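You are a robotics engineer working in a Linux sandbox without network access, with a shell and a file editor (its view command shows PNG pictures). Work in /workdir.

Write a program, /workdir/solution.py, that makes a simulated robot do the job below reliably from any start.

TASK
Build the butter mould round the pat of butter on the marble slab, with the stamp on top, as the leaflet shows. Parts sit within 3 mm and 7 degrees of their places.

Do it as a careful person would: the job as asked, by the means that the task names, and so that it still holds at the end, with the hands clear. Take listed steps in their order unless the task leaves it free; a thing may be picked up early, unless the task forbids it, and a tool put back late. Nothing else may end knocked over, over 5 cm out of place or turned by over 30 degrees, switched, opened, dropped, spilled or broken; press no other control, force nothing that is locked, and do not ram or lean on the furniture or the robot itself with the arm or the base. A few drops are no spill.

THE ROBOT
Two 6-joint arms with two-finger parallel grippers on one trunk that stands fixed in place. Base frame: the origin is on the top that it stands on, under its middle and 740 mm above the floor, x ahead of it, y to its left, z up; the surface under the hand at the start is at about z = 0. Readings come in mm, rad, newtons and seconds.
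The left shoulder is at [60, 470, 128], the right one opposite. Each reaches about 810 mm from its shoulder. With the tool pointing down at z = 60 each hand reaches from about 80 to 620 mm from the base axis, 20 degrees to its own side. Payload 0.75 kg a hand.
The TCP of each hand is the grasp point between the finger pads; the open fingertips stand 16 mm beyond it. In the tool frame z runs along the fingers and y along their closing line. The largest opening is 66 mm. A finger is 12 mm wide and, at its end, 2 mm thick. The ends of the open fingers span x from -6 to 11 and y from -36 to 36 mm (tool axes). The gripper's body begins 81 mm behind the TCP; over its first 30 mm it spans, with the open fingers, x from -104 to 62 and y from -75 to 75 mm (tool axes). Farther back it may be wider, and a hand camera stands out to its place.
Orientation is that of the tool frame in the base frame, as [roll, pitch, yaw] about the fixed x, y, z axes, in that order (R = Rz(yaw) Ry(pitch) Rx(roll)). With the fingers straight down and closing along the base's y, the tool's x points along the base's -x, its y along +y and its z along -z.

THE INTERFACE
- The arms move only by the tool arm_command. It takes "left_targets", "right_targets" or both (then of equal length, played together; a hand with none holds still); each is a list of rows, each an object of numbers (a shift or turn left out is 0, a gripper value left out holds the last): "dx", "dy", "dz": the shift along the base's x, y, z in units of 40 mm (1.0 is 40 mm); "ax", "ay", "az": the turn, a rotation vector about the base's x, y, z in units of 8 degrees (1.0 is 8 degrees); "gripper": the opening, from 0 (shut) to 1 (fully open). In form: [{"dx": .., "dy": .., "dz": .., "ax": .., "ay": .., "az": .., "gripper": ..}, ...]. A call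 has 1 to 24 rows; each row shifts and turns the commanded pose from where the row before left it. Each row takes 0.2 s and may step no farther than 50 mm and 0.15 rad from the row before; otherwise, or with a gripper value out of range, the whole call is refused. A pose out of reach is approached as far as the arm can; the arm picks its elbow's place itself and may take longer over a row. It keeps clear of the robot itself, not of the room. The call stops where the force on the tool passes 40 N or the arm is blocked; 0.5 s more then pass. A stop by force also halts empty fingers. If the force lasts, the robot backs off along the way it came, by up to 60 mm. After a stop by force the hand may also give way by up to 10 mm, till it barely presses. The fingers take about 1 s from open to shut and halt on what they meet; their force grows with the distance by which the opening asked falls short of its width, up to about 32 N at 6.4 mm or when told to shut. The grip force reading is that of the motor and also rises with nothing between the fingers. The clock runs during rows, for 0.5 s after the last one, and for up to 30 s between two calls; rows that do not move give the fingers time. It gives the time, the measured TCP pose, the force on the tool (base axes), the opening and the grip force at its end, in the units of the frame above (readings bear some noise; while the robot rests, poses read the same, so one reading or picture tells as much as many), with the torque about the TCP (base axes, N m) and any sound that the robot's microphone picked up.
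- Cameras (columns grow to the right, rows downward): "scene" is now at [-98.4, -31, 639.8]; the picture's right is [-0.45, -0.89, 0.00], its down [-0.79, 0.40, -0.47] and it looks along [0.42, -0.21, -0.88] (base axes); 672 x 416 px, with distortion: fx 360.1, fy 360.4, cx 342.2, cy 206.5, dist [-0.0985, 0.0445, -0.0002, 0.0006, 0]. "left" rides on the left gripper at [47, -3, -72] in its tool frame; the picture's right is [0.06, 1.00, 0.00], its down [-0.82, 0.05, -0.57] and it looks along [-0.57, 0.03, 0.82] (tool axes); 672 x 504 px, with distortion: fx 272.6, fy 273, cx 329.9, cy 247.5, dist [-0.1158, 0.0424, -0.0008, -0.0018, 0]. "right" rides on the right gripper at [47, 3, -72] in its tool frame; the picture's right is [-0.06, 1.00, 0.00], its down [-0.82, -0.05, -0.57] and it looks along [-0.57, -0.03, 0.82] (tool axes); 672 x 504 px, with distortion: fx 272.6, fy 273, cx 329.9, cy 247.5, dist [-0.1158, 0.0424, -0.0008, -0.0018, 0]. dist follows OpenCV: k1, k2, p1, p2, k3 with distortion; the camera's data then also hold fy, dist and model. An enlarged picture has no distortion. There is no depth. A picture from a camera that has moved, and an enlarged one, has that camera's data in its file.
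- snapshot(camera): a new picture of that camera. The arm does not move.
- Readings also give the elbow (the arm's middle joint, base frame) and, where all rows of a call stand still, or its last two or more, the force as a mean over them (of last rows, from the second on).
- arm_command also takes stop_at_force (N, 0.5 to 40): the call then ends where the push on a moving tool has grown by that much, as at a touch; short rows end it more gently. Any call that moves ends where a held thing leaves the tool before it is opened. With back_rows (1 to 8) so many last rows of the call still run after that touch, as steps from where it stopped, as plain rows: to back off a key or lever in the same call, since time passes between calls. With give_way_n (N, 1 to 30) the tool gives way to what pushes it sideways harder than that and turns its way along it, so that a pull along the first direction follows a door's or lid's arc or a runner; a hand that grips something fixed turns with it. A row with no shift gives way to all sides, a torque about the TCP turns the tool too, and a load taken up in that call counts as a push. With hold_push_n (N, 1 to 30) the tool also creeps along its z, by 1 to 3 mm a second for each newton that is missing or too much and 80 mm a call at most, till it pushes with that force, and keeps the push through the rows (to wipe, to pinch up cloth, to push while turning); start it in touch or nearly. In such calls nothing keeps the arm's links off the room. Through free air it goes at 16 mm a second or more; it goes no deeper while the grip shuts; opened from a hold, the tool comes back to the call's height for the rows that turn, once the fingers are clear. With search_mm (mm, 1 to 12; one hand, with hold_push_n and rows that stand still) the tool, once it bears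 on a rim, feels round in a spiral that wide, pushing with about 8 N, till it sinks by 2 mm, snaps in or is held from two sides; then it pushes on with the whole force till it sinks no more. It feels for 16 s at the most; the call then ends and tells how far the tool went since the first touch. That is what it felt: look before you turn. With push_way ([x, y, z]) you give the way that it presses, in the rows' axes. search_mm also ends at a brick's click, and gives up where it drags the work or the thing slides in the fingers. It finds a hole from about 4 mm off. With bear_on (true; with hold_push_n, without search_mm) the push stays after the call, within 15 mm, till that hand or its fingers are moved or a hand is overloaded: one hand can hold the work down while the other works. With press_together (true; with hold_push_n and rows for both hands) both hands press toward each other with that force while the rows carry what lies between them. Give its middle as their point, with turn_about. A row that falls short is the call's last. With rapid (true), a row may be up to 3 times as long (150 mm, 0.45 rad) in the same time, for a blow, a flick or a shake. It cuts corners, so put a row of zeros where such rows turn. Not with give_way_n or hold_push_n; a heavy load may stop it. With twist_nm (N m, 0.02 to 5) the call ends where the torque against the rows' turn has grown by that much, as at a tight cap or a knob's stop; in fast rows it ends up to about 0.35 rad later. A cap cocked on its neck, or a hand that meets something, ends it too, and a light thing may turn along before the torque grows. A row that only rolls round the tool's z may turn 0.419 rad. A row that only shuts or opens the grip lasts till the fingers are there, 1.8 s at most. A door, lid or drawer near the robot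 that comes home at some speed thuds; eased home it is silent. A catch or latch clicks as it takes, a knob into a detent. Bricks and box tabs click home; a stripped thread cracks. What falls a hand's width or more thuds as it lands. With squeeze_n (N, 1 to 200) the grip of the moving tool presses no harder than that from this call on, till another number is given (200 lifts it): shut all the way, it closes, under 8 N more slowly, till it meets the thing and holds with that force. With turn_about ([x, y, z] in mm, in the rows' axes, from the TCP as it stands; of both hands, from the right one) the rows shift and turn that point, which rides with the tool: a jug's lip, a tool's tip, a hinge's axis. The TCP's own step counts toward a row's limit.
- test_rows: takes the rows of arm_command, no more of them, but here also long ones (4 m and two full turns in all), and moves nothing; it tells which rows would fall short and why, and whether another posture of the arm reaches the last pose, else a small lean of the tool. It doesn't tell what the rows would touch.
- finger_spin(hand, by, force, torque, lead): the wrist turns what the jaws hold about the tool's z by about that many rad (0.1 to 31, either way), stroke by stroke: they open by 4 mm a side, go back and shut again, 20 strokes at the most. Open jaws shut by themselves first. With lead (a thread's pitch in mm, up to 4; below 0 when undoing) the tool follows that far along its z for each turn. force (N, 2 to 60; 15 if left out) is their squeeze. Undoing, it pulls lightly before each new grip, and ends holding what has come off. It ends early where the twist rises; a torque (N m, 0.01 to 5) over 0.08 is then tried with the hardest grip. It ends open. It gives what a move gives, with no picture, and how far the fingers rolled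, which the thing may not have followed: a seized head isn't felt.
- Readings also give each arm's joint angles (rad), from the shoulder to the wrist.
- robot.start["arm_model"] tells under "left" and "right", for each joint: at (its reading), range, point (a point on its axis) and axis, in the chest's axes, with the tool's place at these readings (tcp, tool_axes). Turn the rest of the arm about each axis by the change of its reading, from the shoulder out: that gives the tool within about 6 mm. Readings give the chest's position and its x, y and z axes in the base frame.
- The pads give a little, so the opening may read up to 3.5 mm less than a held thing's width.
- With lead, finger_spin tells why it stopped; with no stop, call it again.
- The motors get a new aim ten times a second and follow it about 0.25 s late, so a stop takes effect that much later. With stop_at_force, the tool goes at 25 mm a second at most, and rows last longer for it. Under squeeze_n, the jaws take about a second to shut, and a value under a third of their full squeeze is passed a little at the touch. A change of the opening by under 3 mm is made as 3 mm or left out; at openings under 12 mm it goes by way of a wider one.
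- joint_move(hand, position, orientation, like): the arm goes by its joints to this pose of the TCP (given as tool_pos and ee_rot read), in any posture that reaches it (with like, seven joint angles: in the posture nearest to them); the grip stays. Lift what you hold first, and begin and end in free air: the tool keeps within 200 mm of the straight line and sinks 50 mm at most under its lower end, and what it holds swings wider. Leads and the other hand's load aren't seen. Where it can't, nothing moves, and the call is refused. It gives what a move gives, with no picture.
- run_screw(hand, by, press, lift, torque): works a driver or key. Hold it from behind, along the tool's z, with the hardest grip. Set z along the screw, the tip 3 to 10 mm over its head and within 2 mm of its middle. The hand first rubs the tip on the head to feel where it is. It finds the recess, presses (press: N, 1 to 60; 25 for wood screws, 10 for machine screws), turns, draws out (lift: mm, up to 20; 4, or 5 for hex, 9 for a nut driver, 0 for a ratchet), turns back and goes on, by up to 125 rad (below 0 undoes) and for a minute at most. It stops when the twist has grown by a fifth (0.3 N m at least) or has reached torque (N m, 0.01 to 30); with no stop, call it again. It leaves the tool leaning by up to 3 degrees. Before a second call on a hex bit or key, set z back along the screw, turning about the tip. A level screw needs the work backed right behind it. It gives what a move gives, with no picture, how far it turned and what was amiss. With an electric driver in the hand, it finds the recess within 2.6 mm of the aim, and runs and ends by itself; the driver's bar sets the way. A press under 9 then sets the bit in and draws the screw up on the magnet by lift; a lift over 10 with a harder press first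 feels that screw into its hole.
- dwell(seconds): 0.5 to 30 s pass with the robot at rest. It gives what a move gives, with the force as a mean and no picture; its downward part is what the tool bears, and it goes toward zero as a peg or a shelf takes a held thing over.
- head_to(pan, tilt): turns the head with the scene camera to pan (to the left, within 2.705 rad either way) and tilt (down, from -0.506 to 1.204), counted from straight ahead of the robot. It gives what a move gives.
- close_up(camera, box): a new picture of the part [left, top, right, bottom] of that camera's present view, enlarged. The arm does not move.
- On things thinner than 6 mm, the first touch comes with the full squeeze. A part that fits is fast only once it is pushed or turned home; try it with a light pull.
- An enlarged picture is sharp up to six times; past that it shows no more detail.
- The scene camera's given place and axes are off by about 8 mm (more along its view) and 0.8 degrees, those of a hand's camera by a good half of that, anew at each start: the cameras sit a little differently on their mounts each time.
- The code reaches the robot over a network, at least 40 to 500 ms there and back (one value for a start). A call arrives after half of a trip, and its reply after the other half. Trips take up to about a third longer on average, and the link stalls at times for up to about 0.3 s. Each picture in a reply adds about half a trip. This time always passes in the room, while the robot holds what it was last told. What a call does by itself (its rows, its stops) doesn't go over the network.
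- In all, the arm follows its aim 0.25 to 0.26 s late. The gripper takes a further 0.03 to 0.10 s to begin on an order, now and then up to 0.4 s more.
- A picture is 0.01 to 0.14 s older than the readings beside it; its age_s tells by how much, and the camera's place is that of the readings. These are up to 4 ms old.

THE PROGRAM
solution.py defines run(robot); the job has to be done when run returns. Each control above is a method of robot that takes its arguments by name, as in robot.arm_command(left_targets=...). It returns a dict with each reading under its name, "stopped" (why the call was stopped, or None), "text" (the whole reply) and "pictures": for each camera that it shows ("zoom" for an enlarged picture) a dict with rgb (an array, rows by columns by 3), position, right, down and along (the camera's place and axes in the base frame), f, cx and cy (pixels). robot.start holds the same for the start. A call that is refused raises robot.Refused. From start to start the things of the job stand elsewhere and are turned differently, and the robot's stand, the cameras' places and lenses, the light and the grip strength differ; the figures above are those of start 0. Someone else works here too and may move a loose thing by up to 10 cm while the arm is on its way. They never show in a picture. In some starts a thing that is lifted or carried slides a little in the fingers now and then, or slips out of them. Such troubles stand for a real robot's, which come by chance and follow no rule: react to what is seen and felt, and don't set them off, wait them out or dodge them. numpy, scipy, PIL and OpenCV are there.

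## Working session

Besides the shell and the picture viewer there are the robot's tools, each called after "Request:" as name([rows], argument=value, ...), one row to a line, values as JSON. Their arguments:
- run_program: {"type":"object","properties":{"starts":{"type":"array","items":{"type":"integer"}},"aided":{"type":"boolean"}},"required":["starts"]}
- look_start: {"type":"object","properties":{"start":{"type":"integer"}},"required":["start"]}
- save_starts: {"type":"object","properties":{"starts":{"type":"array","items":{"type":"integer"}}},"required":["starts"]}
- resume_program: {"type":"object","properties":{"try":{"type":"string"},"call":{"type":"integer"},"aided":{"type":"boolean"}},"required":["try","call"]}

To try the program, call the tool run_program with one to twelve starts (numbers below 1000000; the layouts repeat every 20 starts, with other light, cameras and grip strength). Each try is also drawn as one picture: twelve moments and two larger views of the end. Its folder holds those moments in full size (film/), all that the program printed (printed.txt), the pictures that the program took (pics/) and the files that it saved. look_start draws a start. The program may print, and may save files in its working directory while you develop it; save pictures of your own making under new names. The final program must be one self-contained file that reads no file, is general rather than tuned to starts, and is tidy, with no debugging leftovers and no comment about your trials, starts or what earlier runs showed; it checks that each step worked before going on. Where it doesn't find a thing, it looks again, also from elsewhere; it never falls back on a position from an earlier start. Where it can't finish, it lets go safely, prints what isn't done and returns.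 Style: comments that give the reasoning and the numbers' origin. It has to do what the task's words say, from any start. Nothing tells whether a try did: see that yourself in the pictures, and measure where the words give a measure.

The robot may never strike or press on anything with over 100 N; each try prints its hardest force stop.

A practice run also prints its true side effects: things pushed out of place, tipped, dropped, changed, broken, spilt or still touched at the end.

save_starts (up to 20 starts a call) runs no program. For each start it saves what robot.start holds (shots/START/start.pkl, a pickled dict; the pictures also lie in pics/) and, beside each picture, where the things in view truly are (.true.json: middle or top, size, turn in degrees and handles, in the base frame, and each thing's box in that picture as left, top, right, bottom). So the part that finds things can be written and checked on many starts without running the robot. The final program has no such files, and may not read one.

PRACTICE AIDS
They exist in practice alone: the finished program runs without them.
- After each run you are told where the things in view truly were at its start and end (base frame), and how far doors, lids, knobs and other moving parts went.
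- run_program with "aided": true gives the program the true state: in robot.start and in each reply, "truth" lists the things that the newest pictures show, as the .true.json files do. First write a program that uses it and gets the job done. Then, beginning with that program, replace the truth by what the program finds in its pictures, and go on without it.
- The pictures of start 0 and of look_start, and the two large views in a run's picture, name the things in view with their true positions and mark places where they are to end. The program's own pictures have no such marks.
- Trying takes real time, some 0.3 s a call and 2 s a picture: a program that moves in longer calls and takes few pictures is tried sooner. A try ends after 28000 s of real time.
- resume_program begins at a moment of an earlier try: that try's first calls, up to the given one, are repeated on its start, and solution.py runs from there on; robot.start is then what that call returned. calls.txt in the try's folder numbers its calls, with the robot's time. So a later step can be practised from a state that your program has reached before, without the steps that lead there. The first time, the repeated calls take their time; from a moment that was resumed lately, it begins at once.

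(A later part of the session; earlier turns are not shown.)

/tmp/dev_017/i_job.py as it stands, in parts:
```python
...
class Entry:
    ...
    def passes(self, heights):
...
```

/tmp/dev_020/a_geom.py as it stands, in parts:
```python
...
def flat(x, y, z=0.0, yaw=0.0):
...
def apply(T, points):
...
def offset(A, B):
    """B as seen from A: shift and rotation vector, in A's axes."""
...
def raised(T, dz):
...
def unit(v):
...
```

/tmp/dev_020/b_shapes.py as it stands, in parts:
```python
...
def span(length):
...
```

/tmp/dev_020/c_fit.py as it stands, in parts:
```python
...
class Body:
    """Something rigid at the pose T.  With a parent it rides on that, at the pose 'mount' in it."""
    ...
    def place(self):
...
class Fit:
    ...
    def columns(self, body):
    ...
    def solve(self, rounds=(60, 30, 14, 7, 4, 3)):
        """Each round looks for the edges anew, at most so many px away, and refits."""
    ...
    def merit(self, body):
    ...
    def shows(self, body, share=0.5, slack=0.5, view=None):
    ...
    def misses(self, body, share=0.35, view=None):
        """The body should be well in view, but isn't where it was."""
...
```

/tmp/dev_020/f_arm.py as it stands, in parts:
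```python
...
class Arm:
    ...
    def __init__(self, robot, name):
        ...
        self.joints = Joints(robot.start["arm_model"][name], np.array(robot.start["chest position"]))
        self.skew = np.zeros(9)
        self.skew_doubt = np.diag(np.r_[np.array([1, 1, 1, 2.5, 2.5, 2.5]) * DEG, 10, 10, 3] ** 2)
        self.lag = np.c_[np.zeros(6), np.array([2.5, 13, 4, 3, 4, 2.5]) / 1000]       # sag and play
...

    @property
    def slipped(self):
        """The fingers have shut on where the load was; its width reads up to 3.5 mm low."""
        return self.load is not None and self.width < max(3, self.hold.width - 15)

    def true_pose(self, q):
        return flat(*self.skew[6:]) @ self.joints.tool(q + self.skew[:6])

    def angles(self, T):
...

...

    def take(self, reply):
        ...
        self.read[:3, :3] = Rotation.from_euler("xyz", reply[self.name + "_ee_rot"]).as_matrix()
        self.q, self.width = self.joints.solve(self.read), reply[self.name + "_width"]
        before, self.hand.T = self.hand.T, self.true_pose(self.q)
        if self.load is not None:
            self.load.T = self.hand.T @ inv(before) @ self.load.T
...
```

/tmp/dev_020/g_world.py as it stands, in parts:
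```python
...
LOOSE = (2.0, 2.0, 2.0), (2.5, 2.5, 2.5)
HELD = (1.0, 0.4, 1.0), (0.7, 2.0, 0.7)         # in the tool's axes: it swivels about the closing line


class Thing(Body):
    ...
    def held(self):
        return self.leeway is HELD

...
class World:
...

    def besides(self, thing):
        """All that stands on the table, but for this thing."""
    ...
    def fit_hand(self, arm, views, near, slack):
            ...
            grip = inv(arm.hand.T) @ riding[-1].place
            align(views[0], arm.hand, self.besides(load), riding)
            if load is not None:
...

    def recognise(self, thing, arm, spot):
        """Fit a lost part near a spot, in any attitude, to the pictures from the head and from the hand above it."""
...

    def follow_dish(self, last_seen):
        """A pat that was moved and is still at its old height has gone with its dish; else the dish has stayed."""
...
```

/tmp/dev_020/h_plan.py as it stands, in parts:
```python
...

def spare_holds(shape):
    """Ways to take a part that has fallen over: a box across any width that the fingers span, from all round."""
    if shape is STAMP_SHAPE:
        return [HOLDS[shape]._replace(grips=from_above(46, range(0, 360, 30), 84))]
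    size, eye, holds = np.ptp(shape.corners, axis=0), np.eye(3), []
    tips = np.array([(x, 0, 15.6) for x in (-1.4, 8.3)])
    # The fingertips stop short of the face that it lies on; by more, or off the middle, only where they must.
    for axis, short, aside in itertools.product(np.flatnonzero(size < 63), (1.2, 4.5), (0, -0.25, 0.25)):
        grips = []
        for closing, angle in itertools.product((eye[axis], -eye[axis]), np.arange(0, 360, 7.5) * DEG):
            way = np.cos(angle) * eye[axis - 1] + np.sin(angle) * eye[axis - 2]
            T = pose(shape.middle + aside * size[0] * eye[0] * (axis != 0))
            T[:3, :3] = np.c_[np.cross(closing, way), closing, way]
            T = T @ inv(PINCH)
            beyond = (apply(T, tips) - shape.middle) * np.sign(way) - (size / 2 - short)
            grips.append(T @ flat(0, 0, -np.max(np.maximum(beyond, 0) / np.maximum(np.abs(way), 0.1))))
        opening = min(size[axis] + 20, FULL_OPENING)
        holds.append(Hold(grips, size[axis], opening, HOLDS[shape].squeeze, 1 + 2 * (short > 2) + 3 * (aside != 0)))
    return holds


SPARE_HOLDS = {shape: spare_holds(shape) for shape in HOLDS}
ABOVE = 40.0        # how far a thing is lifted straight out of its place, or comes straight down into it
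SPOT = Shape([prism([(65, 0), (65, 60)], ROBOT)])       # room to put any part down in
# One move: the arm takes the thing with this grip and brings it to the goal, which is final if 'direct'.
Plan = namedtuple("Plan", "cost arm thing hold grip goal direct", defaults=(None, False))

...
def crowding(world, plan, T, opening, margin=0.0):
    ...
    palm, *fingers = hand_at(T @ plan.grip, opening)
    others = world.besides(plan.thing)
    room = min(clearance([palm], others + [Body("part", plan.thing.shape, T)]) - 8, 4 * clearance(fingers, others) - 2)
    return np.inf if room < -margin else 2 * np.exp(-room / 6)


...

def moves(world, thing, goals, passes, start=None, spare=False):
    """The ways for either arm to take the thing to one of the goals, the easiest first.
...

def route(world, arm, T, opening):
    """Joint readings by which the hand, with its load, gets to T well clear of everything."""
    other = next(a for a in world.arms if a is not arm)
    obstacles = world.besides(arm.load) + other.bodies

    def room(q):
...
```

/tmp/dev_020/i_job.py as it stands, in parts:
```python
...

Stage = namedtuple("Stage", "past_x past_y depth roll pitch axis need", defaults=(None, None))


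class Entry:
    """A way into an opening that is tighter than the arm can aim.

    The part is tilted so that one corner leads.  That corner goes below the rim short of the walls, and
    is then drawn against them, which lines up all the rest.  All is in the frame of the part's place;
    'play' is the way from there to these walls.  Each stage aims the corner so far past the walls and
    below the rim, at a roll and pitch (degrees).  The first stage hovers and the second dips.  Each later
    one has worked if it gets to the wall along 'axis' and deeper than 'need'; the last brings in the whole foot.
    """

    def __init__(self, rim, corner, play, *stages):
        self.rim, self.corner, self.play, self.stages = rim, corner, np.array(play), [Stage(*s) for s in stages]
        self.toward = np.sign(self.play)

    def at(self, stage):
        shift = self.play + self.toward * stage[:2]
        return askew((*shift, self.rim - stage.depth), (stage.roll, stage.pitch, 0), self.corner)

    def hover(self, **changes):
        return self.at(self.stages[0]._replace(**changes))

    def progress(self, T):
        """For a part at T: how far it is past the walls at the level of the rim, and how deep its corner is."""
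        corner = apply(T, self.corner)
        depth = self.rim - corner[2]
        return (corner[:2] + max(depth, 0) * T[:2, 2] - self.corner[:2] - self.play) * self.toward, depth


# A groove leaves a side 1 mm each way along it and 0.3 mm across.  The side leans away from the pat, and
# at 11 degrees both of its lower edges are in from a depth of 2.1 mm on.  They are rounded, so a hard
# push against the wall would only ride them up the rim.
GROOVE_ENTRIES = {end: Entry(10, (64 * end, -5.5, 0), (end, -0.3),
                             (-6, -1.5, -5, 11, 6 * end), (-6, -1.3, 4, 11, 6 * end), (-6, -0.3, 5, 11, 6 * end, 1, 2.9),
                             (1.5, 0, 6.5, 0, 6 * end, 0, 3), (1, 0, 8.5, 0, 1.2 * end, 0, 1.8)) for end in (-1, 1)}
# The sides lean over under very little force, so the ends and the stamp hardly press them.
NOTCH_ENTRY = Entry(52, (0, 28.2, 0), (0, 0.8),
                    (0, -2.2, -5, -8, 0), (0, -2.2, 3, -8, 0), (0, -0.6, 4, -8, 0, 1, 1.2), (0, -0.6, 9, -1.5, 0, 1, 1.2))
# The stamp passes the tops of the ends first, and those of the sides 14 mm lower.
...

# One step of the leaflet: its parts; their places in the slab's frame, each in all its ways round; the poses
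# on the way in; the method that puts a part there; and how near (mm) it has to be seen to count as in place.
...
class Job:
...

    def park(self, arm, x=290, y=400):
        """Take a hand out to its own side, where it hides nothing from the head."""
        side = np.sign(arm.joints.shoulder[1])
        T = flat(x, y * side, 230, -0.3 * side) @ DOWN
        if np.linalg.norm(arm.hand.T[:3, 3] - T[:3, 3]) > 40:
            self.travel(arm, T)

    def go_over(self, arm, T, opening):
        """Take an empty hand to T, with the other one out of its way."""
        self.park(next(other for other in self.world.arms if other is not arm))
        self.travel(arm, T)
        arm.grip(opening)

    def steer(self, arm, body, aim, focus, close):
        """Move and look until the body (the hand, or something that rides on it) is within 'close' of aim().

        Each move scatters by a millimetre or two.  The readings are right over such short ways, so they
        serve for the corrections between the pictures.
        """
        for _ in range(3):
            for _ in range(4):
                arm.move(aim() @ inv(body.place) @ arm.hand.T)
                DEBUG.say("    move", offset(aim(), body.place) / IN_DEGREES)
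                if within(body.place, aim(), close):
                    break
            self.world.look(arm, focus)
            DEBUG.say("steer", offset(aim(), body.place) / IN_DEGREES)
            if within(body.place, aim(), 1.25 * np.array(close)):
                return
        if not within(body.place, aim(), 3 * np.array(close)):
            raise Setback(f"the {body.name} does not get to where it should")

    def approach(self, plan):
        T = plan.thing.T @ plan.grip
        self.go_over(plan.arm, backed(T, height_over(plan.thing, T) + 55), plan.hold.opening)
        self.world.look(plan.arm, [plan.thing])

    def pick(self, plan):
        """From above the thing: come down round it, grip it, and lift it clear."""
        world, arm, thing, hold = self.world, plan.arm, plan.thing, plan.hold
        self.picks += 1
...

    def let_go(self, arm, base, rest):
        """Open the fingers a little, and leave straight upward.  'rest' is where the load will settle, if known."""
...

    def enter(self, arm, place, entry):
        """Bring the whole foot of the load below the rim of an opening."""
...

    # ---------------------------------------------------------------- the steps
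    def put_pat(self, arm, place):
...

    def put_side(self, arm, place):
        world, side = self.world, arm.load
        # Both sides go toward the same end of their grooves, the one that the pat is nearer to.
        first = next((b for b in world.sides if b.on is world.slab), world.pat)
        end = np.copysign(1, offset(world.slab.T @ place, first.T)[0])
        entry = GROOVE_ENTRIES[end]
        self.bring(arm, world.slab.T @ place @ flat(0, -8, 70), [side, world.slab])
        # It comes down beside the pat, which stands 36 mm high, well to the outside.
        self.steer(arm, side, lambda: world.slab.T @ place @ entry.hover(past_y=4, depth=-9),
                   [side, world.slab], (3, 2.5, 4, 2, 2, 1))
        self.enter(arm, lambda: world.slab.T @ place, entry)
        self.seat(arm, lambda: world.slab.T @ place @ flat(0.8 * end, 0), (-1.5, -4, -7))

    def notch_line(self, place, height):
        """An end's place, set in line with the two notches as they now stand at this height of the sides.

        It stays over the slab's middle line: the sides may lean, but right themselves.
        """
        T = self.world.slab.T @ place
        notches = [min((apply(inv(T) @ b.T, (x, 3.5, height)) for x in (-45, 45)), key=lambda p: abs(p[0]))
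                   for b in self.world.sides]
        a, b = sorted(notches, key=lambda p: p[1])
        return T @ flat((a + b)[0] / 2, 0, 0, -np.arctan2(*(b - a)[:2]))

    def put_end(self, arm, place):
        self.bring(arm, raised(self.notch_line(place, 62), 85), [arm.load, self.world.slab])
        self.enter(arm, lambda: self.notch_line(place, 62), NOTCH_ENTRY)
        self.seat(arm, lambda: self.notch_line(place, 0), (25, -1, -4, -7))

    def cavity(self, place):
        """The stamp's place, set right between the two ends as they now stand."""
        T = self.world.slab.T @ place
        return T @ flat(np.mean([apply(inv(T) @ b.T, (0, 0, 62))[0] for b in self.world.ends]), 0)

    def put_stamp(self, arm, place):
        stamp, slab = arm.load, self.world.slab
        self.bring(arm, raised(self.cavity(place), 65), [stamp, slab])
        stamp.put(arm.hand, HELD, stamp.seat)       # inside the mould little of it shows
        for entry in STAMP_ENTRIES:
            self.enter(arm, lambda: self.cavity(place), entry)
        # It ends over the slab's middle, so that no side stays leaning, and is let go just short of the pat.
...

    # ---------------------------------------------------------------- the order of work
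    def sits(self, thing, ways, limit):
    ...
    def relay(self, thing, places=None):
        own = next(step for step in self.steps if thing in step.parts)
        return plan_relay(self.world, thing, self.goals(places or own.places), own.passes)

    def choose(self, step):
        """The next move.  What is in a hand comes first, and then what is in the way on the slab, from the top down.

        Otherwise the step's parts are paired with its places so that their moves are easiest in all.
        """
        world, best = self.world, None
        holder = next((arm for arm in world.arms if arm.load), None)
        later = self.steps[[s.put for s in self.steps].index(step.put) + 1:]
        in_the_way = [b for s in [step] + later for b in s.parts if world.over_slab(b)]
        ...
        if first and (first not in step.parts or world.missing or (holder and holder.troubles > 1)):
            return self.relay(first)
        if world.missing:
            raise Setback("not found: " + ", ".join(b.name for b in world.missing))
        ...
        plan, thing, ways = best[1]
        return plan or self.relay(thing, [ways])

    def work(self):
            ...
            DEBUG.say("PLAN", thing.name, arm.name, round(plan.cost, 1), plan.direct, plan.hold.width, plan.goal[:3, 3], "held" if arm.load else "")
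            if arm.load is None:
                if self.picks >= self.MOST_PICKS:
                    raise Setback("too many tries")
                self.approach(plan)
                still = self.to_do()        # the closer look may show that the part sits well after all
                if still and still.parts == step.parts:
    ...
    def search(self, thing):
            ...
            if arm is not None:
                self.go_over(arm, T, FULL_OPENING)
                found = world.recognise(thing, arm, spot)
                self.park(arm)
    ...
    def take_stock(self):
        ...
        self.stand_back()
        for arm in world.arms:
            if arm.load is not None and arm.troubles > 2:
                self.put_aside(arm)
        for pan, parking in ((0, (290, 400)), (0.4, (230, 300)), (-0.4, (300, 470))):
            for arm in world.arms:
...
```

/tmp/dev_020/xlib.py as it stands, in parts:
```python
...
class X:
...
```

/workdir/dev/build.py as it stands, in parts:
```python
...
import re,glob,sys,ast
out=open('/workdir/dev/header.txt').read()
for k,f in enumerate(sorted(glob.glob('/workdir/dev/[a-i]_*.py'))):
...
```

```bash
cd /workdir; cat > /tmp/e2.py <<'EOF'
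import sys; sys.path.insert(0,'/tmp')
from ed import sub
import re
# ---------------- planner
s=open('/workdir/dev/h_plan.py').read()
a=s.index('def spare_holds(shape):'); b=s.index('SPARE_HOLDS = ')
s=s[:a]+'''def spare_holds(shape):
    """Ways to take a part that has fallen over: from all round, across any width that the fingers span."""
    corners = shape.solids[0].corners if shape is STAMP_SHAPE else shape.corners        # the stamp by its plate
    size, middle, eye, holds = np.ptp(corners, axis=0), (corners.min(0) + corners.max(0)) / 2, np.eye(3), []
    tips = np.array([(x, 0, 15.6) for x in (-1.4, 8.3)])
    # The fingertips stop short of the face that it lies on; by more only where they must.  A grip off the
    # middle leaves room for the other hand.
    for axis, short, aside in itertools.product(np.flatnonzero(size < 63), (1.2, 4.5), (0, -0.3, 0.3)):
        grips, longest = [], max({0, 1, 2} - {axis}, key=lambda k: size[k])
        for closing, angle in itertools.product((eye[axis], -eye[axis]), np.arange(0, 360, 10) * DEG):
            way = np.cos(angle) * eye[axis - 1] + np.sin(angle) * eye[axis - 2]
            T = pose(middle + aside * size * eye[longest])
            T[:3, :3] = np.c_[np.cross(closing, way), closing, way]
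            T = T @ inv(PINCH)
            beyond = (apply(T, tips) - middle) * np.sign(way) - (size / 2 - short)
            grips.append(T @ flat(0, 0, -np.max(np.maximum(beyond, 0) / np.maximum(np.abs(way), 0.1))))
        opening = min(size[axis] + 20, FULL_OPENING)
        holds.append(Hold(grips, size[axis], opening, HOLDS[shape].squeeze, 2 * (short > 2) + (aside != 0)))
    return holds


'''+s[b:]
a=s.index('def moves(world'); b=s.index('def route(world')
s=s[:a]+'''def moves(world, thing, goals, passes, start=None):
    """The ways for either arm to take the thing, by its proper hold, to one of the goals; the easiest first.

    'passes' gives the poses that it goes through on its way to a goal.  It is taken at 'start'; without
    that, where it now is, and a thing in the hand keeps its grip.
    """
    holder, proper = world.holder if thing.held and start is None else None, HOLDS[thing.shape]
    start = thing.T if start is None else start
    options = [as_held(holder)] * (holder.hold is proper) if holder else takings(world, thing, [proper], start)
    margin, count = 0.07 if holder else 0, itertools.count()       # a grip comes out a few degrees off its plan
    # Each check only adds cost, so the slow ones are made only for what is the best so far.
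    queue = sorted((plan.cost, next(count), plan, False) for plan in options)
    while queue:
        cost, _, plan, checked = heapq.heappop(queue)
        if checked:
            yield plan._replace(cost=cost)
        elif plan.goal is None:
            cost += 0 if holder else crowding(world, plan, start, plan.hold.opening)
            for goal in goals if np.isfinite(cost) else []:
                more = 2 * strain(plan.arm, goal @ plan.grip, margin)
                if np.isfinite(more):
                    heapq.heappush(queue, (cost + more, next(count), plan._replace(goal=goal), False))
        elif all(np.isfinite(strain(plan.arm, P @ plan.grip, margin + 0.04)) for P in passes(plan.goal)):
            cost += crowding(world, plan, plan.goal, min(plan.hold.width + 10, FULL_OPENING), 6 * bool(holder))
            if np.isfinite(cost):
                heapq.heappush(queue, (cost, next(count), plan, True))


def plan_move(world, thing, goals, passes, start=None):
    """The easiest move to one of the goals in the mould; None if there is none."""
    plan = next(moves(world, thing, goals, lambda goal: [goal @ P for P in passes], start), None)
    return plan and plan._replace(direct=True)


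def free_spots(world, thing):
    """Places to put a part down for a while, those that both arms reach first."""
    spots = [flat(x, y) for x in range(140, 380, 40) for y in range(-200, 201, 40)]
    room = [clearance([Body("spot", SPOT, raised(T, 20))], world.besides(thing)) for T in spots]
    spots = [T for T, r in zip(spots, room) if r > min(5, max(room) - 1)]
    return sorted(spots, key=lambda T: np.hypot(T[0, 3] - 220, T[1, 3]))[:10]


def plan_relay(world, thing, goals, passes):
    """The first move for a thing that no arm can take to its goal in one: to a stop from which the way goes on.

    It is stood upright there.  Without any way on, the easiest stop has to do.
    """
    spots = free_spots(world, thing)
    if thing is world.pat and not any(map(world.over_slab, world.sides + world.ends + [world.stamp])):
        spots = [world.slab.T @ flat(x, 0, 24) for x in (0, -40, 40)]       # food belongs on the slab
    stops = [spot @ flat(0, 0, 0, yaw) for spot in spots for yaw in np.arange(0, 360, 30) * DEG]
    options = {}
    for first in moves(world, thing, stops, lambda stop: [raised(stop, ABOVE)]):
        if id(first.goal) not in options:
            second = plan_move(world, thing, goals, passes, first.goal)
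            options[id(first.goal)] = first._replace(cost=first.cost + (second.cost if second else 100))
        if sum(plan.cost < 100 for plan in options.values()) >= 20:
            break
    return min(options.values(), key=lambda plan: plan.cost, default=None)


def meeting(world, given, spots):
    """The easiest way for the other hand to take a thing, by its proper hold, out of the grip 'given'.

    The two tools make a V over a free spot, each leaning to its own side; the plan's goal is the thing's pose.
    """
    thing, taker, hold, options = given.thing, world.other(given.arm), HOLDS[given.thing.shape], []
    palm, *fingers = hand_at(given.grip, given.hold.opening)
    for grip in hold.grips:
        its_palm, *its_fingers = hand_at(grip, hold.opening)
        room = min(gap(a, b) - (6 if a in fingers and b in its_fingers else 18)
                   for a, b in itertools.product([palm] + fingers, [its_palm] + its_fingers))
        up, left = unit(-grip[:3, 2] - given.grip[:3, 2]), unit(given.grip[:3, 2] - grip[:3, 2]) * taker.side
        frame = pose(thing.shape.middle)
        frame[:3, :3] = np.c_[np.cross(left, up), left, up]
        for spot, yaw, pitch in itertools.product(spots * bool(room > 0), (0, -0.5, 0.5), (0, -0.3, 0.3)):
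            T = spot @ flat(0, 0, 130, yaw) @ turn_about(1, pitch) @ inv(frame)
            cost = strain(given.arm, T @ given.grip) + strain(taker, T @ grip) + strain(taker, backed(T @ grip, 80))
            options.append(Plan(cost + 2 * np.exp(-room / 6), taker, thing, hold, grip, T))
    for plan in sorted(options, key=lambda plan: plan.cost):
        hands = hand_at(plan.goal @ plan.grip, hold.opening) + hand_at(plan.goal @ given.grip, given.hold.opening)
        if np.isfinite(plan.cost) and clearance(hands, world.besides(thing)) > 30:
            return plan
    return None


def plan_handover(world, thing):
    """The next move for a part that has fallen over: one hand takes it as it lies, and the other from that one."""
    spots = free_spots(world, thing)[::3]
    if thing.held:
        return meeting(world, as_held(world.holder), spots)
    firsts = [plan._replace(cost=plan.cost + crowding(world, plan, thing.T, plan.hold.opening))
              for plan in takings(world, thing, SPARE_HOLDS[thing.shape], thing.T)]
    for first in sorted(firsts, key=lambda plan: plan.cost):
        if np.isfinite(first.cost) and (second := meeting(world, first, spots)):
            return first._replace(goal=second.goal)
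    return None


'''+s[b:]
open('/workdir/dev/h_plan.py','w').write(s)
sub('h_plan.py','''    others = world.besides(plan.thing)
    room = min(clearance([palm], others + [Body("part", plan.thing.shape, T)]) - 8, 4 * clearance(fingers, others) - 2)
    return np.inf if room < -margin else 2 * np.exp(-room / 6)
''','''    others, part = world.besides(plan.thing), Body("part", plan.thing.shape, T)
    room = min(clearance([palm], others + [part]) - 8, 4 * clearance(fingers, others) - 2)
    return np.inf if room < -margin or min(gap(f, part) for f in fingers) < -margin else 2 * np.exp(-room / 6)


def as_held(arm):
    """The plan, without a goal, that stands for an arm's present grip."""
    return Plan(0, arm, arm.load, arm.hold, arm.load.seat_inv)
'''.replace('arm.load.seat_inv','inv(arm.load.seat)'))
sub('h_plan.py','''    other = next(a for a in world.arms if a is not arm)
    obstacles = world.besides(arm.load) + other.bodies
''','''    obstacles = world.besides(arm.load) + world.other(arm).bodies
''')
sub('h_plan.py','''# One move: the arm takes the thing with this grip and brings it to the goal, which is final if 'direct'.
''','''# One move: the arm takes the thing with this grip and brings it to the goal, which is final if 'direct'.
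''')
# ---------------- arm
sub('f_arm.py','''        self.skew = np.zeros(9)
''','''        self.side = np.sign(self.joints.shoulder[1])
        self.skew = np.zeros(9)
''')
sub('f_arm.py','''        self.q, self.width = self.joints.solve(self.read), reply[self.name + "_width"]
''','''        self.q, self.width = self.joints.solve(self.read), reply[self.name + "_width"]
        self.upthrust = reply[self.name + "_force"][2]      # the joints' friction alone makes up to 5 N of it
''')
# ---------------- world
sub('g_world.py','''HELD = (1.0, 0.4, 1.0), (0.7, 2.0, 0.7)         # in the tool's axes: it swivels about the closing line
''','''HELD = (1.0, 0.4, 1.0), (0.7, 2.0, 0.7)         # in the tool's axes: it swivels about the closing line
FIRM = (0.5, 0.3, 0.5), (0.5, 0.6, 0.5)         # held, while nothing pushes it
''')
sub('g_world.py','return self.leeway is HELD','return self.leeway in (HELD, FIRM)')
sub('g_world.py','''    def besides(self, thing):''','''    @property
    def holder(self):
        return next((arm for arm in self.arms if arm.load is not None), None)

    def other(self, arm):
        return self.arms[arm is self.arms[0]]

    def besides(self, thing):''')
sub('g_world.py','align(views[0], arm.hand, self.besides(load), riding)','align(views[0], arm.hand, self.besides(load) + self.other(arm).bodies, riding)')
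s=open('/workdir/dev/g_world.py').read()
a=s.index('    def recognise(self'); b=s.index('    def follow_dish(self')
s=s[:a]+'''    def fit_guesses(self, thing, arm, views, guesses):
        """Fit the hand and the things from each of these poses of one thing, and keep the best; False if none holds."""
        bodies, tried = self.known + [arm.hand], []
        before = [b.T for b in bodies]
        for guess in guesses:
            thing.T = guess
            fit = self.fit_hand(arm, views, self.near(arm, [thing]), 3)
            DEBUG.look(self, arm, fit, views, fit.targets, [])
            DEBUG.say("guess", thing.middle, fit.merit(thing))
            in_table = apply(thing.T, thing.shape.corners)[:, 2].min() < -3
            if fit.shows(thing, 0.6, view=views[0]) and not fit.misses(thing, 0.5, views[1]) and not in_table:
                tried.append((sum(fit.merit(b) for b in fit.targets), [b.T for b in bodies], fit))
            for body, T in zip(bodies, before):
                body.T = T
        if tried:
            _, poses, fit = max(tried, key=lambda t: t[0])
            for body, T in zip(bodies, poses):
                body.T = T
            arm.learn(fit.doubt[fit.columns(arm.hand), fit.columns(arm.hand)])
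        return bool(tried)

    def inspect(self, arm):
        """Measure anew how a load sits in the fingers, where a push may have swivelled it far round."""
        load, pinch = arm.load, arm.hand.T @ PINCH
        load.put(arm.hand, HELD)
        guesses = [pinch @ turn_about(1, angle) @ inv(pinch) @ load.T for angle in np.arange(-60, 61, 10) * DEG]
        self.fit_guesses(load, arm, [self.hand_view(arm), self.close_up([load], 25)], guesses)
        DEBUG.say("inspect", offset(pinch, load.T @ inv(guesses[6]) @ pinch) * (1, 1, 1, 57.3, 57.3, 57.3))

    def recognise(self, thing, arm, spot):
        """Fit a lost part near a spot, in any attitude, to the pictures from the head and from the hand above it."""
        views = [self.hand_view(arm), self.close_up([Body("spot", thing.shape, flat(*spot[:2]))], 25)]
        guesses = [T for view in views for T in stray_poses(view, thing.shape, self.bodies, spot)]
        last_seen = thing.T
        self.lost.discard(thing)
        if not self.fit_guesses(thing, arm, views, guesses):
            self.lost.add(thing)
            return False
        self.turn_right(thing, views, 4)
        thing.put(self.slab if self.over_slab(thing) else None, LOOSE)
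        if thing is self.pat and self.dish.on is thing:
            self.follow_dish(last_seen)
        return True

'''+s[b:]
open('/workdir/dev/g_world.py','w').write(s)
EOF
python3 /tmp/e2.py
cat > /tmp/e3.py <<'EOF'
import sys; sys.path.insert(0,'/tmp')
from ed import sub
F='i_job.py'
s=open('/workdir/dev/'+F).read()
a=s.index('Stage = namedtuple('); b=s.index('# One step of the leaflet')
s=s[:a]+'''Stage = namedtuple("Stage", "past_x past_y depth roll pitch axis need", defaults=(None, None))


class Entry:
    """A way into an opening that is tighter than the arm can aim.

    The part is tilted so that one corner leads.  That corner goes below the rim short of the walls, and
    is then drawn up to them, which lines up all the rest.  All is in the frame of the part's place;
    'play' is the way from there to these walls.  Each stage aims the corner so far past the walls and
    below the rim, at a roll and pitch (degrees).  The first stage hovers and the second dips.  Where the
    walls are felt for, a stage has worked if it gets to the one along 'axis', and deeper than 'need'.
    """

    def __init__(self, rim, corner, play, *stages):
        self.rim, self.corner, self.play, self.stages = rim, corner, np.array(play), [Stage(*s) for s in stages]
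        self.toward = np.sign(self.play)

    def at(self, stage):
        shift = self.play + self.toward * stage[:2]
        return askew((*shift, self.rim - stage.depth), (stage.roll, stage.pitch, 0), self.corner)

    def hover(self, **changes):
        return self.at(self.stages[0]._replace(**changes))

    def progress(self, T):
        """For a part at T: how far it is past the walls at the level of the rim, and how deep its corner is."""
        corner = apply(T, self.corner)
        depth = self.rim - corner[2]
        return (corner[:2] + max(depth, 0) * T[:2, 2] - self.corner[:2] - self.play) * self.toward, depth


# A groove leaves a side 1 mm each way along it and 0.3 mm across.  The side leans away from the pat, and
# at 11 degrees both of its lower edges are in from a depth of 2.1 mm on.  They are rounded, so a hard
# push against the wall would only ride them up the rim.
GROOVE_ENTRIES = {end: Entry(10, (64 * end, -5.5, 0), (end, -0.3),
                             (-6, -1.5, -5, 11, 6 * end), (-6, -1.3, 4, 11, 6 * end), (-6, -0.3, 5, 11, 6 * end, 1, 2.9),
                             (1.5, 0, 6.5, 0, 6 * end, 0, 3), (1, 0, 8.5, 0, 1.2 * end, 0, 1.8)) for end in (-1, 1)}
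# An end's other corner passes the rim at a depth of 9.8 mm, on a straight way down.  It then has 2.5 mm to
# spare, and the side at the leading corner can lean away by as much again.
NOTCH_ENTRY = Entry(52, (0, 28.2, 0), (0, 0.8), (0, -2.2, -5, -10, 0), (0, -2.2, 4.5, -10, 0), (0, 0, 4.5, -10, 0),
                    (0, 0, 15, -10, 0), (0, -0.8, 28, 0, 0), (0, -0.8, 47, 0, 0))
# The stamp passes the tops of the ends first, and those of the sides 14 mm lower.
STAMP_ENTRIES = (Entry(30, (40, 0, 0), (1, 0), (-3, 0, -5, 0, 5), (-3, 0, 3, 0, 5), (0, 0, 3, 0, 5), (-0.3, 0, 8, 0, 1)),
                 Entry(16, (0, 24, 0), (0, 1), (0, -2, -4, -6, 0), (0, -2, 2.5, -6, 0), (0, 0, 2.5, -6, 0), (0, 0, 9, -4, 0)))


'''+s[b:]
a=s.index('    def park(self'); b=s.index('    def let_go(self')
s=s[:a]+'''    def park(self, arm, x=290, y=400):
        """Take a hand out to its own side, where it hides nothing from the head."""
        T = flat(x, y * arm.side, 230, -0.3 * arm.side) @ DOWN
        if np.linalg.norm(arm.hand.T[:3, 3] - T[:3, 3]) > 40:
            self.travel(arm, T)

    def steer(self, arm, body, aim, focus, close):
        """Move and look until the body (the hand, or something that rides on it) is within 'close' of aim().

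        Each move scatters by a millimetre or two.  The readings are right over such short ways, so they
        serve for the corrections between the pictures.
        """
        for _ in range(3):
            for _ in range(4):
                arm.move(aim() @ inv(body.place) @ arm.hand.T)
                DEBUG.say("    move", offset(aim(), body.place) / IN_DEGREES, arm.upthrust)
                if arm.upthrust > 6:
                    raise Setback(f"the {body.name} has come down on something")
                if within(body.place, aim(), close):
                    break
            self.world.look(arm, focus)
            DEBUG.say("steer", offset(aim(), body.place) / IN_DEGREES)
            if within(body.place, aim(), 1.25 * np.array(close)):
                return
        if not within(body.place, aim(), 3 * np.array(close)):
            raise Setback(f"the {body.name} does not get to where it should")

    def approach(self, plan):
        T = plan.thing.T @ plan.grip
        self.travel(plan.arm, backed(T, height_over(plan.thing, T) + 55))
        plan.arm.grip(plan.hold.opening)
        self.world.look(plan.arm, [plan.thing])

    def take_hold(self, plan):
        """From above the thing: come down round it, and grip it."""
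        arm, thing, hold = plan.arm, plan.thing, plan.hold
        self.picks += 1
        over = height_over(thing, thing.T @ plan.grip)
        # Fingers that barely span the thing stop once more, just above it.
        stops = [(over + 17, (4, 3, 6, 2, 3, 2))] + [(over + 4, (3, 0.9, 2, 1, 2, 1))] * int(hold.opening < hold.width + 14)
        for height, close in stops + [(0, (2.5, 1.3, 1.6, 1, 2, 1))]:
            self.steer(arm, arm.hand, lambda: backed(thing.T @ plan.grip, height), [thing], close)
        arm.ease()
        arm.grip(0, squeeze_n=hold.squeeze)
        DEBUG.say("gripped", arm.width, DEBUG.robot.last[arm.name + "_grip_force"])
        if not hold.width - 4.5 < arm.width < hold.width + 2:
            arm.grip(hold.opening)
            raise Setback(f"the fingers did not close on the {thing.name}")
        if not thing.held:
            thing.haunts = [(thing.on, thing.leeway, thing.seat)]
        # The fingers have drawn it to their middle.
        aside = offset(arm.hand.T, thing.T @ plan.grip)[1]
        thing.T = flat(*-aside * arm.hand.T[:3, 1]) @ thing.T
        arm.load, arm.hold, arm.troubles = thing, hold, 0
        thing.put(arm.hand, HELD)

    def pick(self, plan):
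        world, arm, thing = self.world, plan.arm, plan.thing
        self.take_hold(plan)
        for rider in world.group(thing)[1:]:
            rider.put(None, ON_TABLE)
        lifts = (dz for dz in np.arange(ABOVE, 90, 5)
                 if clearance([Body("load", thing.shape, raised(thing.T, dz))], world.besides(thing)) > 8)
        arm.move(raised(arm.hand.T, next(lifts, 90)))
        world.look(arm, [thing])
        DEBUG.say("in hand", offset(plan.grip, inv(thing.T) @ arm.hand.T) / IN_DEGREES)

    def hand_over(self, giver, plan):
        """One hand holds the thing out at the plan's goal, and the other takes it from there."""
        self.park(plan.arm)
        self.bring(giver, plan.goal, [plan.thing])
        self.approach(plan)
        self.take_hold(plan)
        giver.load = None
        giver.ease()
        giver.grip(giver.hold.opening)
        giver.move(giver.hand.T @ flat(0, 0, -height_over(plan.thing, giver.hand.T) - 40))
        self.park(giver)
        self.world.look(plan.arm, [plan.thing])
        DEBUG.say("in hand", offset(plan.grip, inv(plan.thing.T) @ plan.arm.hand.T) / IN_DEGREES)

'''+s[b:]
a=s.index('    def enter(self'); b=s.index('    # ---------------------------------------------------------------- the steps')
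s=s[:a]+'''    def thread_in(self, arm, place, entry):
        """Go through an entry's stages by sight, where the walls give way to the least touch.

        Little of the load shows against the boards, so it is taken to stay as it sits in the fingers.
        """
        arm.load.put(arm.hand, FIRM, arm.load.rest if arm.load.leeway is FIRM else arm.load.seat)
        for stage in entry.stages:
            DEBUG.say("stage", stage[:5])
            self.steer(arm, arm.load, lambda: place() @ entry.at(stage), [arm.load, self.world.slab], (1.3, 1.1, 2, 1.2, 1.2, 0.8))

    def seat(self, arm, place):
        """Push a board down the last millimetres, farther each time that the joints lag, and let go once it is home."""
        thing, aim = arm.load, -1.5
        for _ in range(4):
            self.push(arm, raised(place(), aim), 20)
            self.world.look(arm, [thing, self.world.slab])
            DEBUG.say("seat", aim, offset(place(), thing.T) / IN_DEGREES, DEBUG.force(arm), arm.width)
            height = offset(place(), thing.T)[2]
            if height < 1.5:
                arm.ease()
                return self.let_go(arm, self.world.slab, place())
            if arm.upthrust > 14:
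                break
            aim -= np.clip(height, 2.5, 4)
        raise Setback(f"the {thing.name} does not go all the way down")

'''+s[b:]
a=s.index('    def put_side(self'); b=s.index('    # ---------------------------------------------------------------- the order of work')
s=s[:a]+'''    def put_side(self, arm, place):
        world, side, focus = self.world, arm.load, [arm.load, self.world.slab]
        # Both sides go toward the same end of their grooves, the one that the pat is nearer to.
        first = next((b for b in world.sides if b.on is world.slab), world.pat)
        end = np.copysign(1, offset(world.slab.T @ place, first.T)[0])
        entry = GROOVE_ENTRIES[end]
        self.bring(arm, world.slab.T @ place @ flat(0, -8, 70), focus)
        # It comes down beside the pat, which stands 36 mm high, well to the outside.
        self.steer(arm, side, lambda: world.slab.T @ place @ entry.hover(past_y=4, depth=-9), focus, (3, 2.5, 4, 2, 2, 1))
        for _ in range(5):
            self.steer(arm, side, lambda: world.slab.T @ place @ entry.hover(), focus, (1.5, 1.1, 2, 1, 1, 0.6))
            if self.feel_in(arm, lambda: world.slab.T @ place, entry):
                return self.seat(arm, lambda: world.slab.T @ place @ flat(0.8 * end, 0))
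            DEBUG.say("AGAIN")
            arm.move(raised(arm.hand.T, 9))
            world.look(arm, focus)
        raise Setback("the long side does not go into its groove")

    def notch_line(self, place):
        """An end's place, set in line with the two notches as they now stand.

        It stays over the slab's middle line: the sides may lean, but right themselves.
        """
        T = self.world.slab.T @ place
        notches = [min((apply(inv(T) @ b.T, (x, 3.5, 40)) for x in (-45, 45)), key=lambda p: abs(p[0]))
                   for b in self.world.sides]
        a, b = sorted(notches, key=lambda p: p[1])
        return T @ flat((a + b)[0] / 2, 0, 0, -np.arctan2(*(b - a)[:2]))

    def put_end(self, arm, place):
        self.bring(arm, raised(self.notch_line(place), 85), [arm.load, self.world.slab])
        self.thread_in(arm, lambda: self.notch_line(place), NOTCH_ENTRY)
        self.seat(arm, lambda: self.notch_line(place))

    def cavity(self, place):
        """The stamp's place, set right between the two ends as they now stand."""
        T = self.world.slab.T @ place
        return T @ flat(np.mean([apply(inv(T) @ b.T, (0, 0, 62))[0] for b in self.world.ends]), 0)

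    def put_stamp(self, arm, place):
        stamp, slab = arm.load, self.world.slab
        self.bring(arm, raised(self.cavity(place), 65), [stamp, slab])
        for entry in STAMP_ENTRIES:
            self.thread_in(arm, lambda: self.cavity(place), entry)
        # It ends over the slab's middle, so that no side stays leaning, and is let go just short of the pat.
        self.steer(arm, stamp, lambda: raised(slab.T @ place, 3), [stamp, slab], (1.4, 1.1, 1.8, 2, 2, 1.5))
        x, y, _, _, _, yaw = offset(slab.T @ place, stamp.T)
        arm.ease()
        self.let_go(arm, slab, slab.T @ place @ flat(x, y, 0, yaw))

'''+s[b:]
open('/workdir/dev/'+F,'w').write(s)
sub(F,'''        return plan_relay(self.world, thing, self.goals(places or own.places), own.passes)
''','''        return plan_relay(self.world, thing, self.goals(places or own.places), own.passes)

    def detour(self, thing, places=None):
        return self.relay(thing, places) or plan_handover(self.world, thing)
''')
sub(F,'''        world, best = self.world, None
        holder = next((arm for arm in world.arms if arm.load), None)
''','''        world, holder, best = self.world, self.world.holder, None
''')
sub(F,'            return self.relay(first)\n','            return self.detour(first)\n')
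sub(F,'return plan or self.relay(thing, [ways])','return plan or self.detour(thing, [ways])')
sub(F,'''            if arm.load is None:
                if self.picks >= self.MOST_PICKS:
                    raise Setback("too many tries")
                self.approach(plan)
''','''            if arm.load is None and self.picks >= self.MOST_PICKS:
                raise Setback("too many tries")
            if arm.load is None and thing.held:
                self.hand_over(world.holder, plan)
            elif arm.load is None:
                self.park(world.other(arm))
                self.approach(plan)
''')
sub(F,'''                self.go_over(arm, T, FULL_OPENING)
''','''                self.park(world.other(arm))
                self.travel(arm, T)
                arm.grip(FULL_OPENING)
''')
sub(F,'''        for arm in world.arms:
            if arm.load is not None and arm.troubles > 2:
                self.put_aside(arm)
''','''        if holder := world.holder:
            self.park(holder, 280, 260)
            world.inspect(holder)
            if holder.troubles > 2:
                self.put_aside(holder)
''')
EOF
python3 /tmp/e3.py
cat > /tmp/t6.py <<'EOF'
import sys; sys.path.insert(0,'/tmp')
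from t5 import *
import collections
rng=np.random.default_rng(int(sys.argv[1]))
def lay(j,b,turn):
    w=j.world
    for k in range(500):
        T=flat(rng.uniform(60,420),rng.uniform(-280,280),0,rng.uniform(0,6.28))@turn
        T=raised(T,-apply(T,b.shape.corners)[:,2].min())
        if min(gap(Body('x',b.shape,T),o) for o in w.besides(b))>6 and not np.all(np.abs(apply(inv(w.slab.T),apply(T,b.shape.middle))[:2])<(90,65)): break
    b.put(None,LOOSE); b.T=T
R=lambda *v: pose(turn=np.array(v)*DEG)
res=collections.Counter()
for s in range(20):
  for kind in ('side','end','pat','stamp'):
    j=job(s); w=j.world
    if w.missing: continue
    if kind!='pat': w.pat.T=w.slab.T@flat(0,0,24)
    if kind in('end','stamp'):
        for b,t in zip(w.sides,(HERE,FLIP)): b.T=w.slab.T@t@flat(0,-30.5,14)
    if kind=='stamp':
        for b,x in zip(w.ends,(-45,45)): b.T=w.slab.T@flat(x,0,24)
    b={'side':w.sides[0],'end':w.ends[0],'pat':w.pat,'stamp':w.stamp}[kind]
    lay(j,b,{'side':R(90*rng.choice([-1,1]),0,0),'end':R(0,90,0),'pat':R(90,0,0),'stamp':[R(105,0,0),R(0,122,0)][rng.integers(2)]}[kind])
    t0=time.time(); p=j.detour(b); t1=time.time()-t0; out=''
    if p and not p.direct and p.hold is not HOLDS[b.shape]:
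        out=f'{p.arm.name} w{p.hold.width:.0f} c{p.cost:.1f} tilt {np.arccos(-(b.T@p.grip)[2,2])/DEG:.0f}'
        q=meeting(w,p,free_spots(w,b)[::3]); out+=f' meet c{q.cost:.1f} at {q.goal[:3,3].round()} tilts {np.arccos(-(q.goal@p.grip)[2,2])/DEG:.0f} {np.arccos(-(q.goal@q.grip)[2,2])/DEG:.0f}'
    res[kind,bool(p)]+=1
    print(s,kind,b.middle.round(),'NONE' if p is None else out or 'relay',round(t1,1),flush=True)
print(res)
EOF
timeout 560 python3 /tmp/t6.py 0
```

```text
0 side [ 160. -288.    6.] right w62 c2.4 tilt 10 meet c4.2 at [340.  58. 108.] tilts 45 45 0.7
0 end [269. 213.   4.] left w56 c1.5 tilt 10 meet c4.6 at [321. 101. 114.] tilts 49 49 0.4
0 pat [119. 221.  22.] left w36 c0.3 tilt 20 meet c7.5 at [ 135. -189.  117.] tilts 54 54 0.3
0 stamp [ 231. -283.   19.] right w12 c1.2 tilt 15 meet c4.1 at [337.  59. 112.] tilts 40 40 0.5
1 side [447. 257.   6.] left w62 c2.3 tilt nan meet c4.2 at [277. 135. 115.] tilts 45 45 0.8
1 end [177. 223.   4.] left w56 c1.4 tilt nan meet c3.9 at [340. 143. 107.] tilts 45 45 0.5
1 pat [ 97. -33.  22.] right w36 c0.9 tilt 20 meet c7.0 at [270.  66. 124.] tilts 54 54 0.3
1 stamp [104. -62.  19.] right w12 c1.6 tilt 18 meet c3.9 at [291. 100. 112.] tilts 39 39 0.8
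2 side [155. 268.   6.] left w62 c2.4 tilt 10 meet c4.0 at [ 212. -140.  108.] tilts 46 46 0.5
2 end [256. 251.   4.] left w56 c1.4 tilt 10 meet c4.7 at [ 190. -155.  118.] tilts 48 48 0.4
2 pat [423. 269.  22.] left w36 c0.4 tilt 20 meet c6.7 at [ 188. -187.  120.] tilts 52 52 0.2
2 stamp [418. 264.  25.] left w48 c0.1 tilt 2 meet c3.0 at [ 207. -136.  126.] tilts 39 39 1.3
3 side [ 350. -270.    6.] right w62 c2.3 tilt 0 meet c4.1 at [ 284. -167.  112.] tilts 45 45 0.8
3 end [ 412. -271.    4.] right w56 c1.3 tilt 0 meet c4.0 at [ 274. -179.  107.] tilts 45 45 0.3
3 pat [ 280. -136.   22.] right w36 c0.6 tilt 20 meet c7.1 at [ 255. -171.  117.] tilts 54 54 0.5
3 stamp [ 136. -187.   25.] right w48 c0.1 tilt 2 meet c3.5 at [ 241. -179.  127.] tilts 39 39 1.3
4 side [ 392. -224.    6.] right w62 c2.4 tilt 10 meet c4.0 at [343.  58. 108.] tilts 46 46 0.3
4 end [359.  33.   4.] left w56 c1.4 tilt 10 meet c3.9 at [340. 101. 105.] tilts 40 40 0.3
4 pat [ 161. -191.   22.] right w36 c1.0 tilt 20 meet c7.5 at [327. 152. 120.] tilts 52 52 0.5
4 stamp [106.  72.  25.] left w48 c0.1 tilt 2 meet c3.2 at [291. 106. 127.] tilts 39 39 1.5
5 side [ 245. -261.    6.] right w62 c2.4 tilt 0 meet c4.0 at [301.  96. 110.] tilts 45 45 0.4
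5 end [ 195. -277.    4.] right w56 c1.4 tilt 10 meet c4.7 at [322.  60. 116.] tilts 49 49 0.3
5 pat [ 114. -255.   22.] right w36 c0.6 tilt 20 meet c7.8 at [287. 112. 120.] tilts 52 52 0.4
5 stamp [301.  18.  25.] left w48 c0.2 tilt 12 meet c3.0 at [300.  27. 122.] tilts 37 37 1.2
6 side [381. 287.   6.] left w62 c2.3 tilt 0 meet c4.0 at [244. 167. 112.] tilts 45 45 0.6
6 end [380. 265.   4.] left w56 c1.3 tilt 0 meet c3.9 at [234. 179. 107.] tilts 45 45 0.4
6 pat [123. 130.  22.] left w36 c0.7 tilt 20 meet c6.9 at [313. 168. 120.] tilts 52 52 0.3
6 stamp [ 154. -169.   19.] right w12 c1.3 tilt 18 meet c4.0 at [208. 142. 112.] tilts 39 39 0.9
7 side [149. 258.   6.] left w62 c2.4 tilt 0 meet c4.1 at [295. 184. 111.] tilts 45 45 0.6
7 end [ 253. -305.    4.] right w56 c1.4 tilt 10 meet c4.7 at [313. 136. 111.] tilts 50 50 0.4
7 pat [286.  98.  22.] left w36 c0.3 tilt 20 meet c7.2 at [135. -69. 117.] tilts 54 54 0.4
7 stamp [340. 239.  19.] left w12 c1.2 tilt 15 meet c4.5 at [172. -19. 114.] tilts 43 43 0.6
8 side [168. 120.   6.] left w62 c2.3 tilt 0 meet c4.0 at [145.  64. 111.] tilts 45 45 0.7
8 end [ 57. -87.   4.] right w56 c1.5 tilt 20 meet c5.5 at [171.  73. 121.] tilts 52 52 0.5
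8 pat [102. 189.  22.] left w36 c0.3 tilt 20 meet c7.5 at [168.   2. 117.] tilts 54 54 0.3
8 stamp [204. 193.  19.] left w12 c1.3 tilt 18 meet c3.9 at [152.  58. 112.] tilts 39 39 0.9
9 side [150. 220.   6.] left w62 c2.4 tilt 0 meet c4.0 at [145.  64. 111.] tilts 45 45 0.8
9 end [173. 308.   4.] left w56 c1.5 tilt 10 meet c4.8 at [140. 147. 111.] tilts 50 50 0.4
9 pat [118.  31.  22.] left w36 c0.3 tilt 20 meet c7.7 at [168.  42. 117.] tilts 54 54 0.5
9 stamp [153. 176.  25.] left w48 c0.1 tilt 2 meet c2.9 at [127.  64. 127.] tilts 36 36 1.3
10 side [284.  98.   6.] left w62 c2.3 tilt 0 meet c4.2 at [277. 135. 115.] tilts 45 45 0.6
10 end [115. 235.   4.] left w56 c1.6 tilt 0 meet c3.9 at [340. 143. 107.] tilts 45 45 0.5
10 pat [278. 176.  22.] left w36 c0.3 tilt 20 meet c6.7 at [353. 128. 120.] tilts 52 52 0.4
10 stamp [ 130. -212.   19.] right w12 c1.2 tilt 15 meet c4.1 at [ 193. -137.  112.] tilts 40 40 0.7
11 side [112. 166.   6.] left w62 c2.3 tilt 0 meet c4.1 at [363. 135. 115.] tilts 45 45 0.4
11 end [234. 286.   4.] left w56 c1.4 tilt 10 meet c4.7 at [333. 145. 109.] tilts 50 50 0.2
11 pat [ 83. 193.  22.] left w36 c0.4 tilt 20 meet c6.7 at [353. 128. 120.] tilts 52 52 0.4
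11 stamp [ 89. -21.  19.] NONE 0.3
12 side [ 343. -114.    6.] right w62 c2.4 tilt 0 meet c4.0 at [ 213. -184.  112.] tilts 45 45 0.4
12 end [ 143. -196.    4.] right w56 c1.5 tilt 0 meet c3.9 at [ 234. -179.  107.] tilts 45 45 0.5
12 pat [122. 154.  22.] left w36 c0.3 tilt 20 meet c6.8 at [ 230. -146.  124.] tilts 54 54 0.4
12 stamp [ 252. -142.   19.] right w12 c1.2 tilt 15 meet c4.3 at [ 233. -177.  112.] tilts 40 40 0.7
13 side [  79. -247.    6.] right w62 c2.4 tilt 10 meet c4.3 at [324. 145. 108.] tilts 46 46 0.5
13 end [323. -40.   4.] NONE 0.2
13 pat [91. 92. 22.] left w36 c1.2 tilt 10 meet c5.7 at [352. 169. 120.] tilts 48 48 0.4
13 stamp [  96. -178.   19.] right w12 c1.2 tilt 15 meet c4.7 at [ 127. -177.  112.] tilts 40 40 0.5
14 side [372.  -5.   6.] left w62 c2.5 tilt 10 meet c4.7 at [124.  95. 108.] tilts 46 46 0.6
14 end [ 376. -210.    4.] right w56 c1.3 tilt 0 meet c4.1 at [126. 181. 107.] tilts 45 45 0.4
14 pat [ 104. -270.   22.] right w36 c1.8 tilt 20 meet c7.2 at [135.  69. 117.] tilts 54 54 0.3
14 stamp [ 383. -245.   19.] right w12 c1.3 tilt 15 meet c4.1 at [132. 140. 112.] tilts 40 40 0.6
15 side [416.   6.   6.] left w62 c2.5 tilt 10 meet c4.4 at [124. -25. 108.] tilts 46 46 0.4
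15 end [  67. -293.    4.] right w56 c1.5 tilt 10 meet c4.7 at [151. 193. 116.] tilts 49 49 0.3
15 pat [151. 144.  22.] left w36 c0.3 tilt 20 meet c6.9 at [172. 213. 120.] tilts 52 52 0.4
15 stamp [ 71. 116.  19.] left w12 c1.3 tilt 18 meet c3.9 at [149. 100. 112.] tilts 39 39 0.9
16 side [ 274. -199.    6.] right w62 c2.3 tilt 0 meet c4.0 at [ 244. -167.  112.] tilts 45 45 0.7
16 end [247. 192.   4.] left w56 c1.4 tilt 0 meet c4.0 at [ 200. -145.  108.] tilts 45 45 0.5
16 pat [220.  -6.  22.] left w36 c0.6 tilt 20 meet c7.5 at [168.   2. 117.] tilts 54 54 0.6
16 stamp [112.  21.  25.] left w48 c0.1 tilt 8 meet c3.5 at [153. -15. 130.] tilts 41 41 1.3
17 side [ 364. -175.    6.] right w62 c2.7 tilt 20 meet c4.7 at [357. 100. 114.] tilts 39 39 0.7
17 end [235. 284.   4.] left w56 c1.4 tilt 10 meet c4.7 at [333. 145. 109.] tilts 50 50 0.2
17 pat [ 192. -181.   22.] right w36 c0.4 tilt 20 meet c7.7 at [327. 112. 120.] tilts 52 52 0.4
17 stamp [ 48. 262.  19.] left w12 c1.2 tilt 15 meet c4.2 at [ 132. -180.  112.] tilts 40 40 0.5
18 side [ 334. -135.    6.] right w62 c2.3 tilt nan meet c4.1 at [358. 142. 112.] tilts 45 45 0.7
18 end [354. 219.   4.] left w56 c1.3 tilt 0 meet c3.9 at [343. -97. 107.] tilts 45 45 0.5
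18 pat [ 379. -110.   22.] right w36 c0.8 tilt 20 meet c6.7 at [ 353. -128.  120.] tilts 52 52 0.3
18 stamp [ 400. -140.   25.] right w48 c0.1 tilt 2 meet c2.7 at [340.  12. 127.] tilts 36 36 1.5
19 side [ 364. -150.    6.] right w62 c2.3 tilt 0 meet c4.0 at [356.  61. 111.] tilts 45 45 0.7
19 end [369. -69.   4.] right w56 c1.4 tilt 0 meet c3.8 at [340.  17. 107.] tilts 45 45 0.6
19 pat [231. 258.  22.] left w36 c0.3 tilt 20 meet c7.1 at [252. 213. 120.] tilts 52 52 0.4
19 stamp [205. 239.  19.] left w12 c1.4 tilt 18 meet c4.0 at [288. -22. 112.] tilts 39 39 0.9
Counter({('side', True): 20, ('pat', True): 20, ('end', True): 19, ('stamp', True): 19, ('stamp', False): 1, ('end', False): 1})/tmp/t6.py:27: RuntimeWarning: invalid value encountered in arccos
  out=f'{p.arm.name} w{p.hold.width:.0f} c{p.cost:.1f} tilt {np.arccos(-(b.T@p.grip)[2,2])/DEG:.0f}'
```

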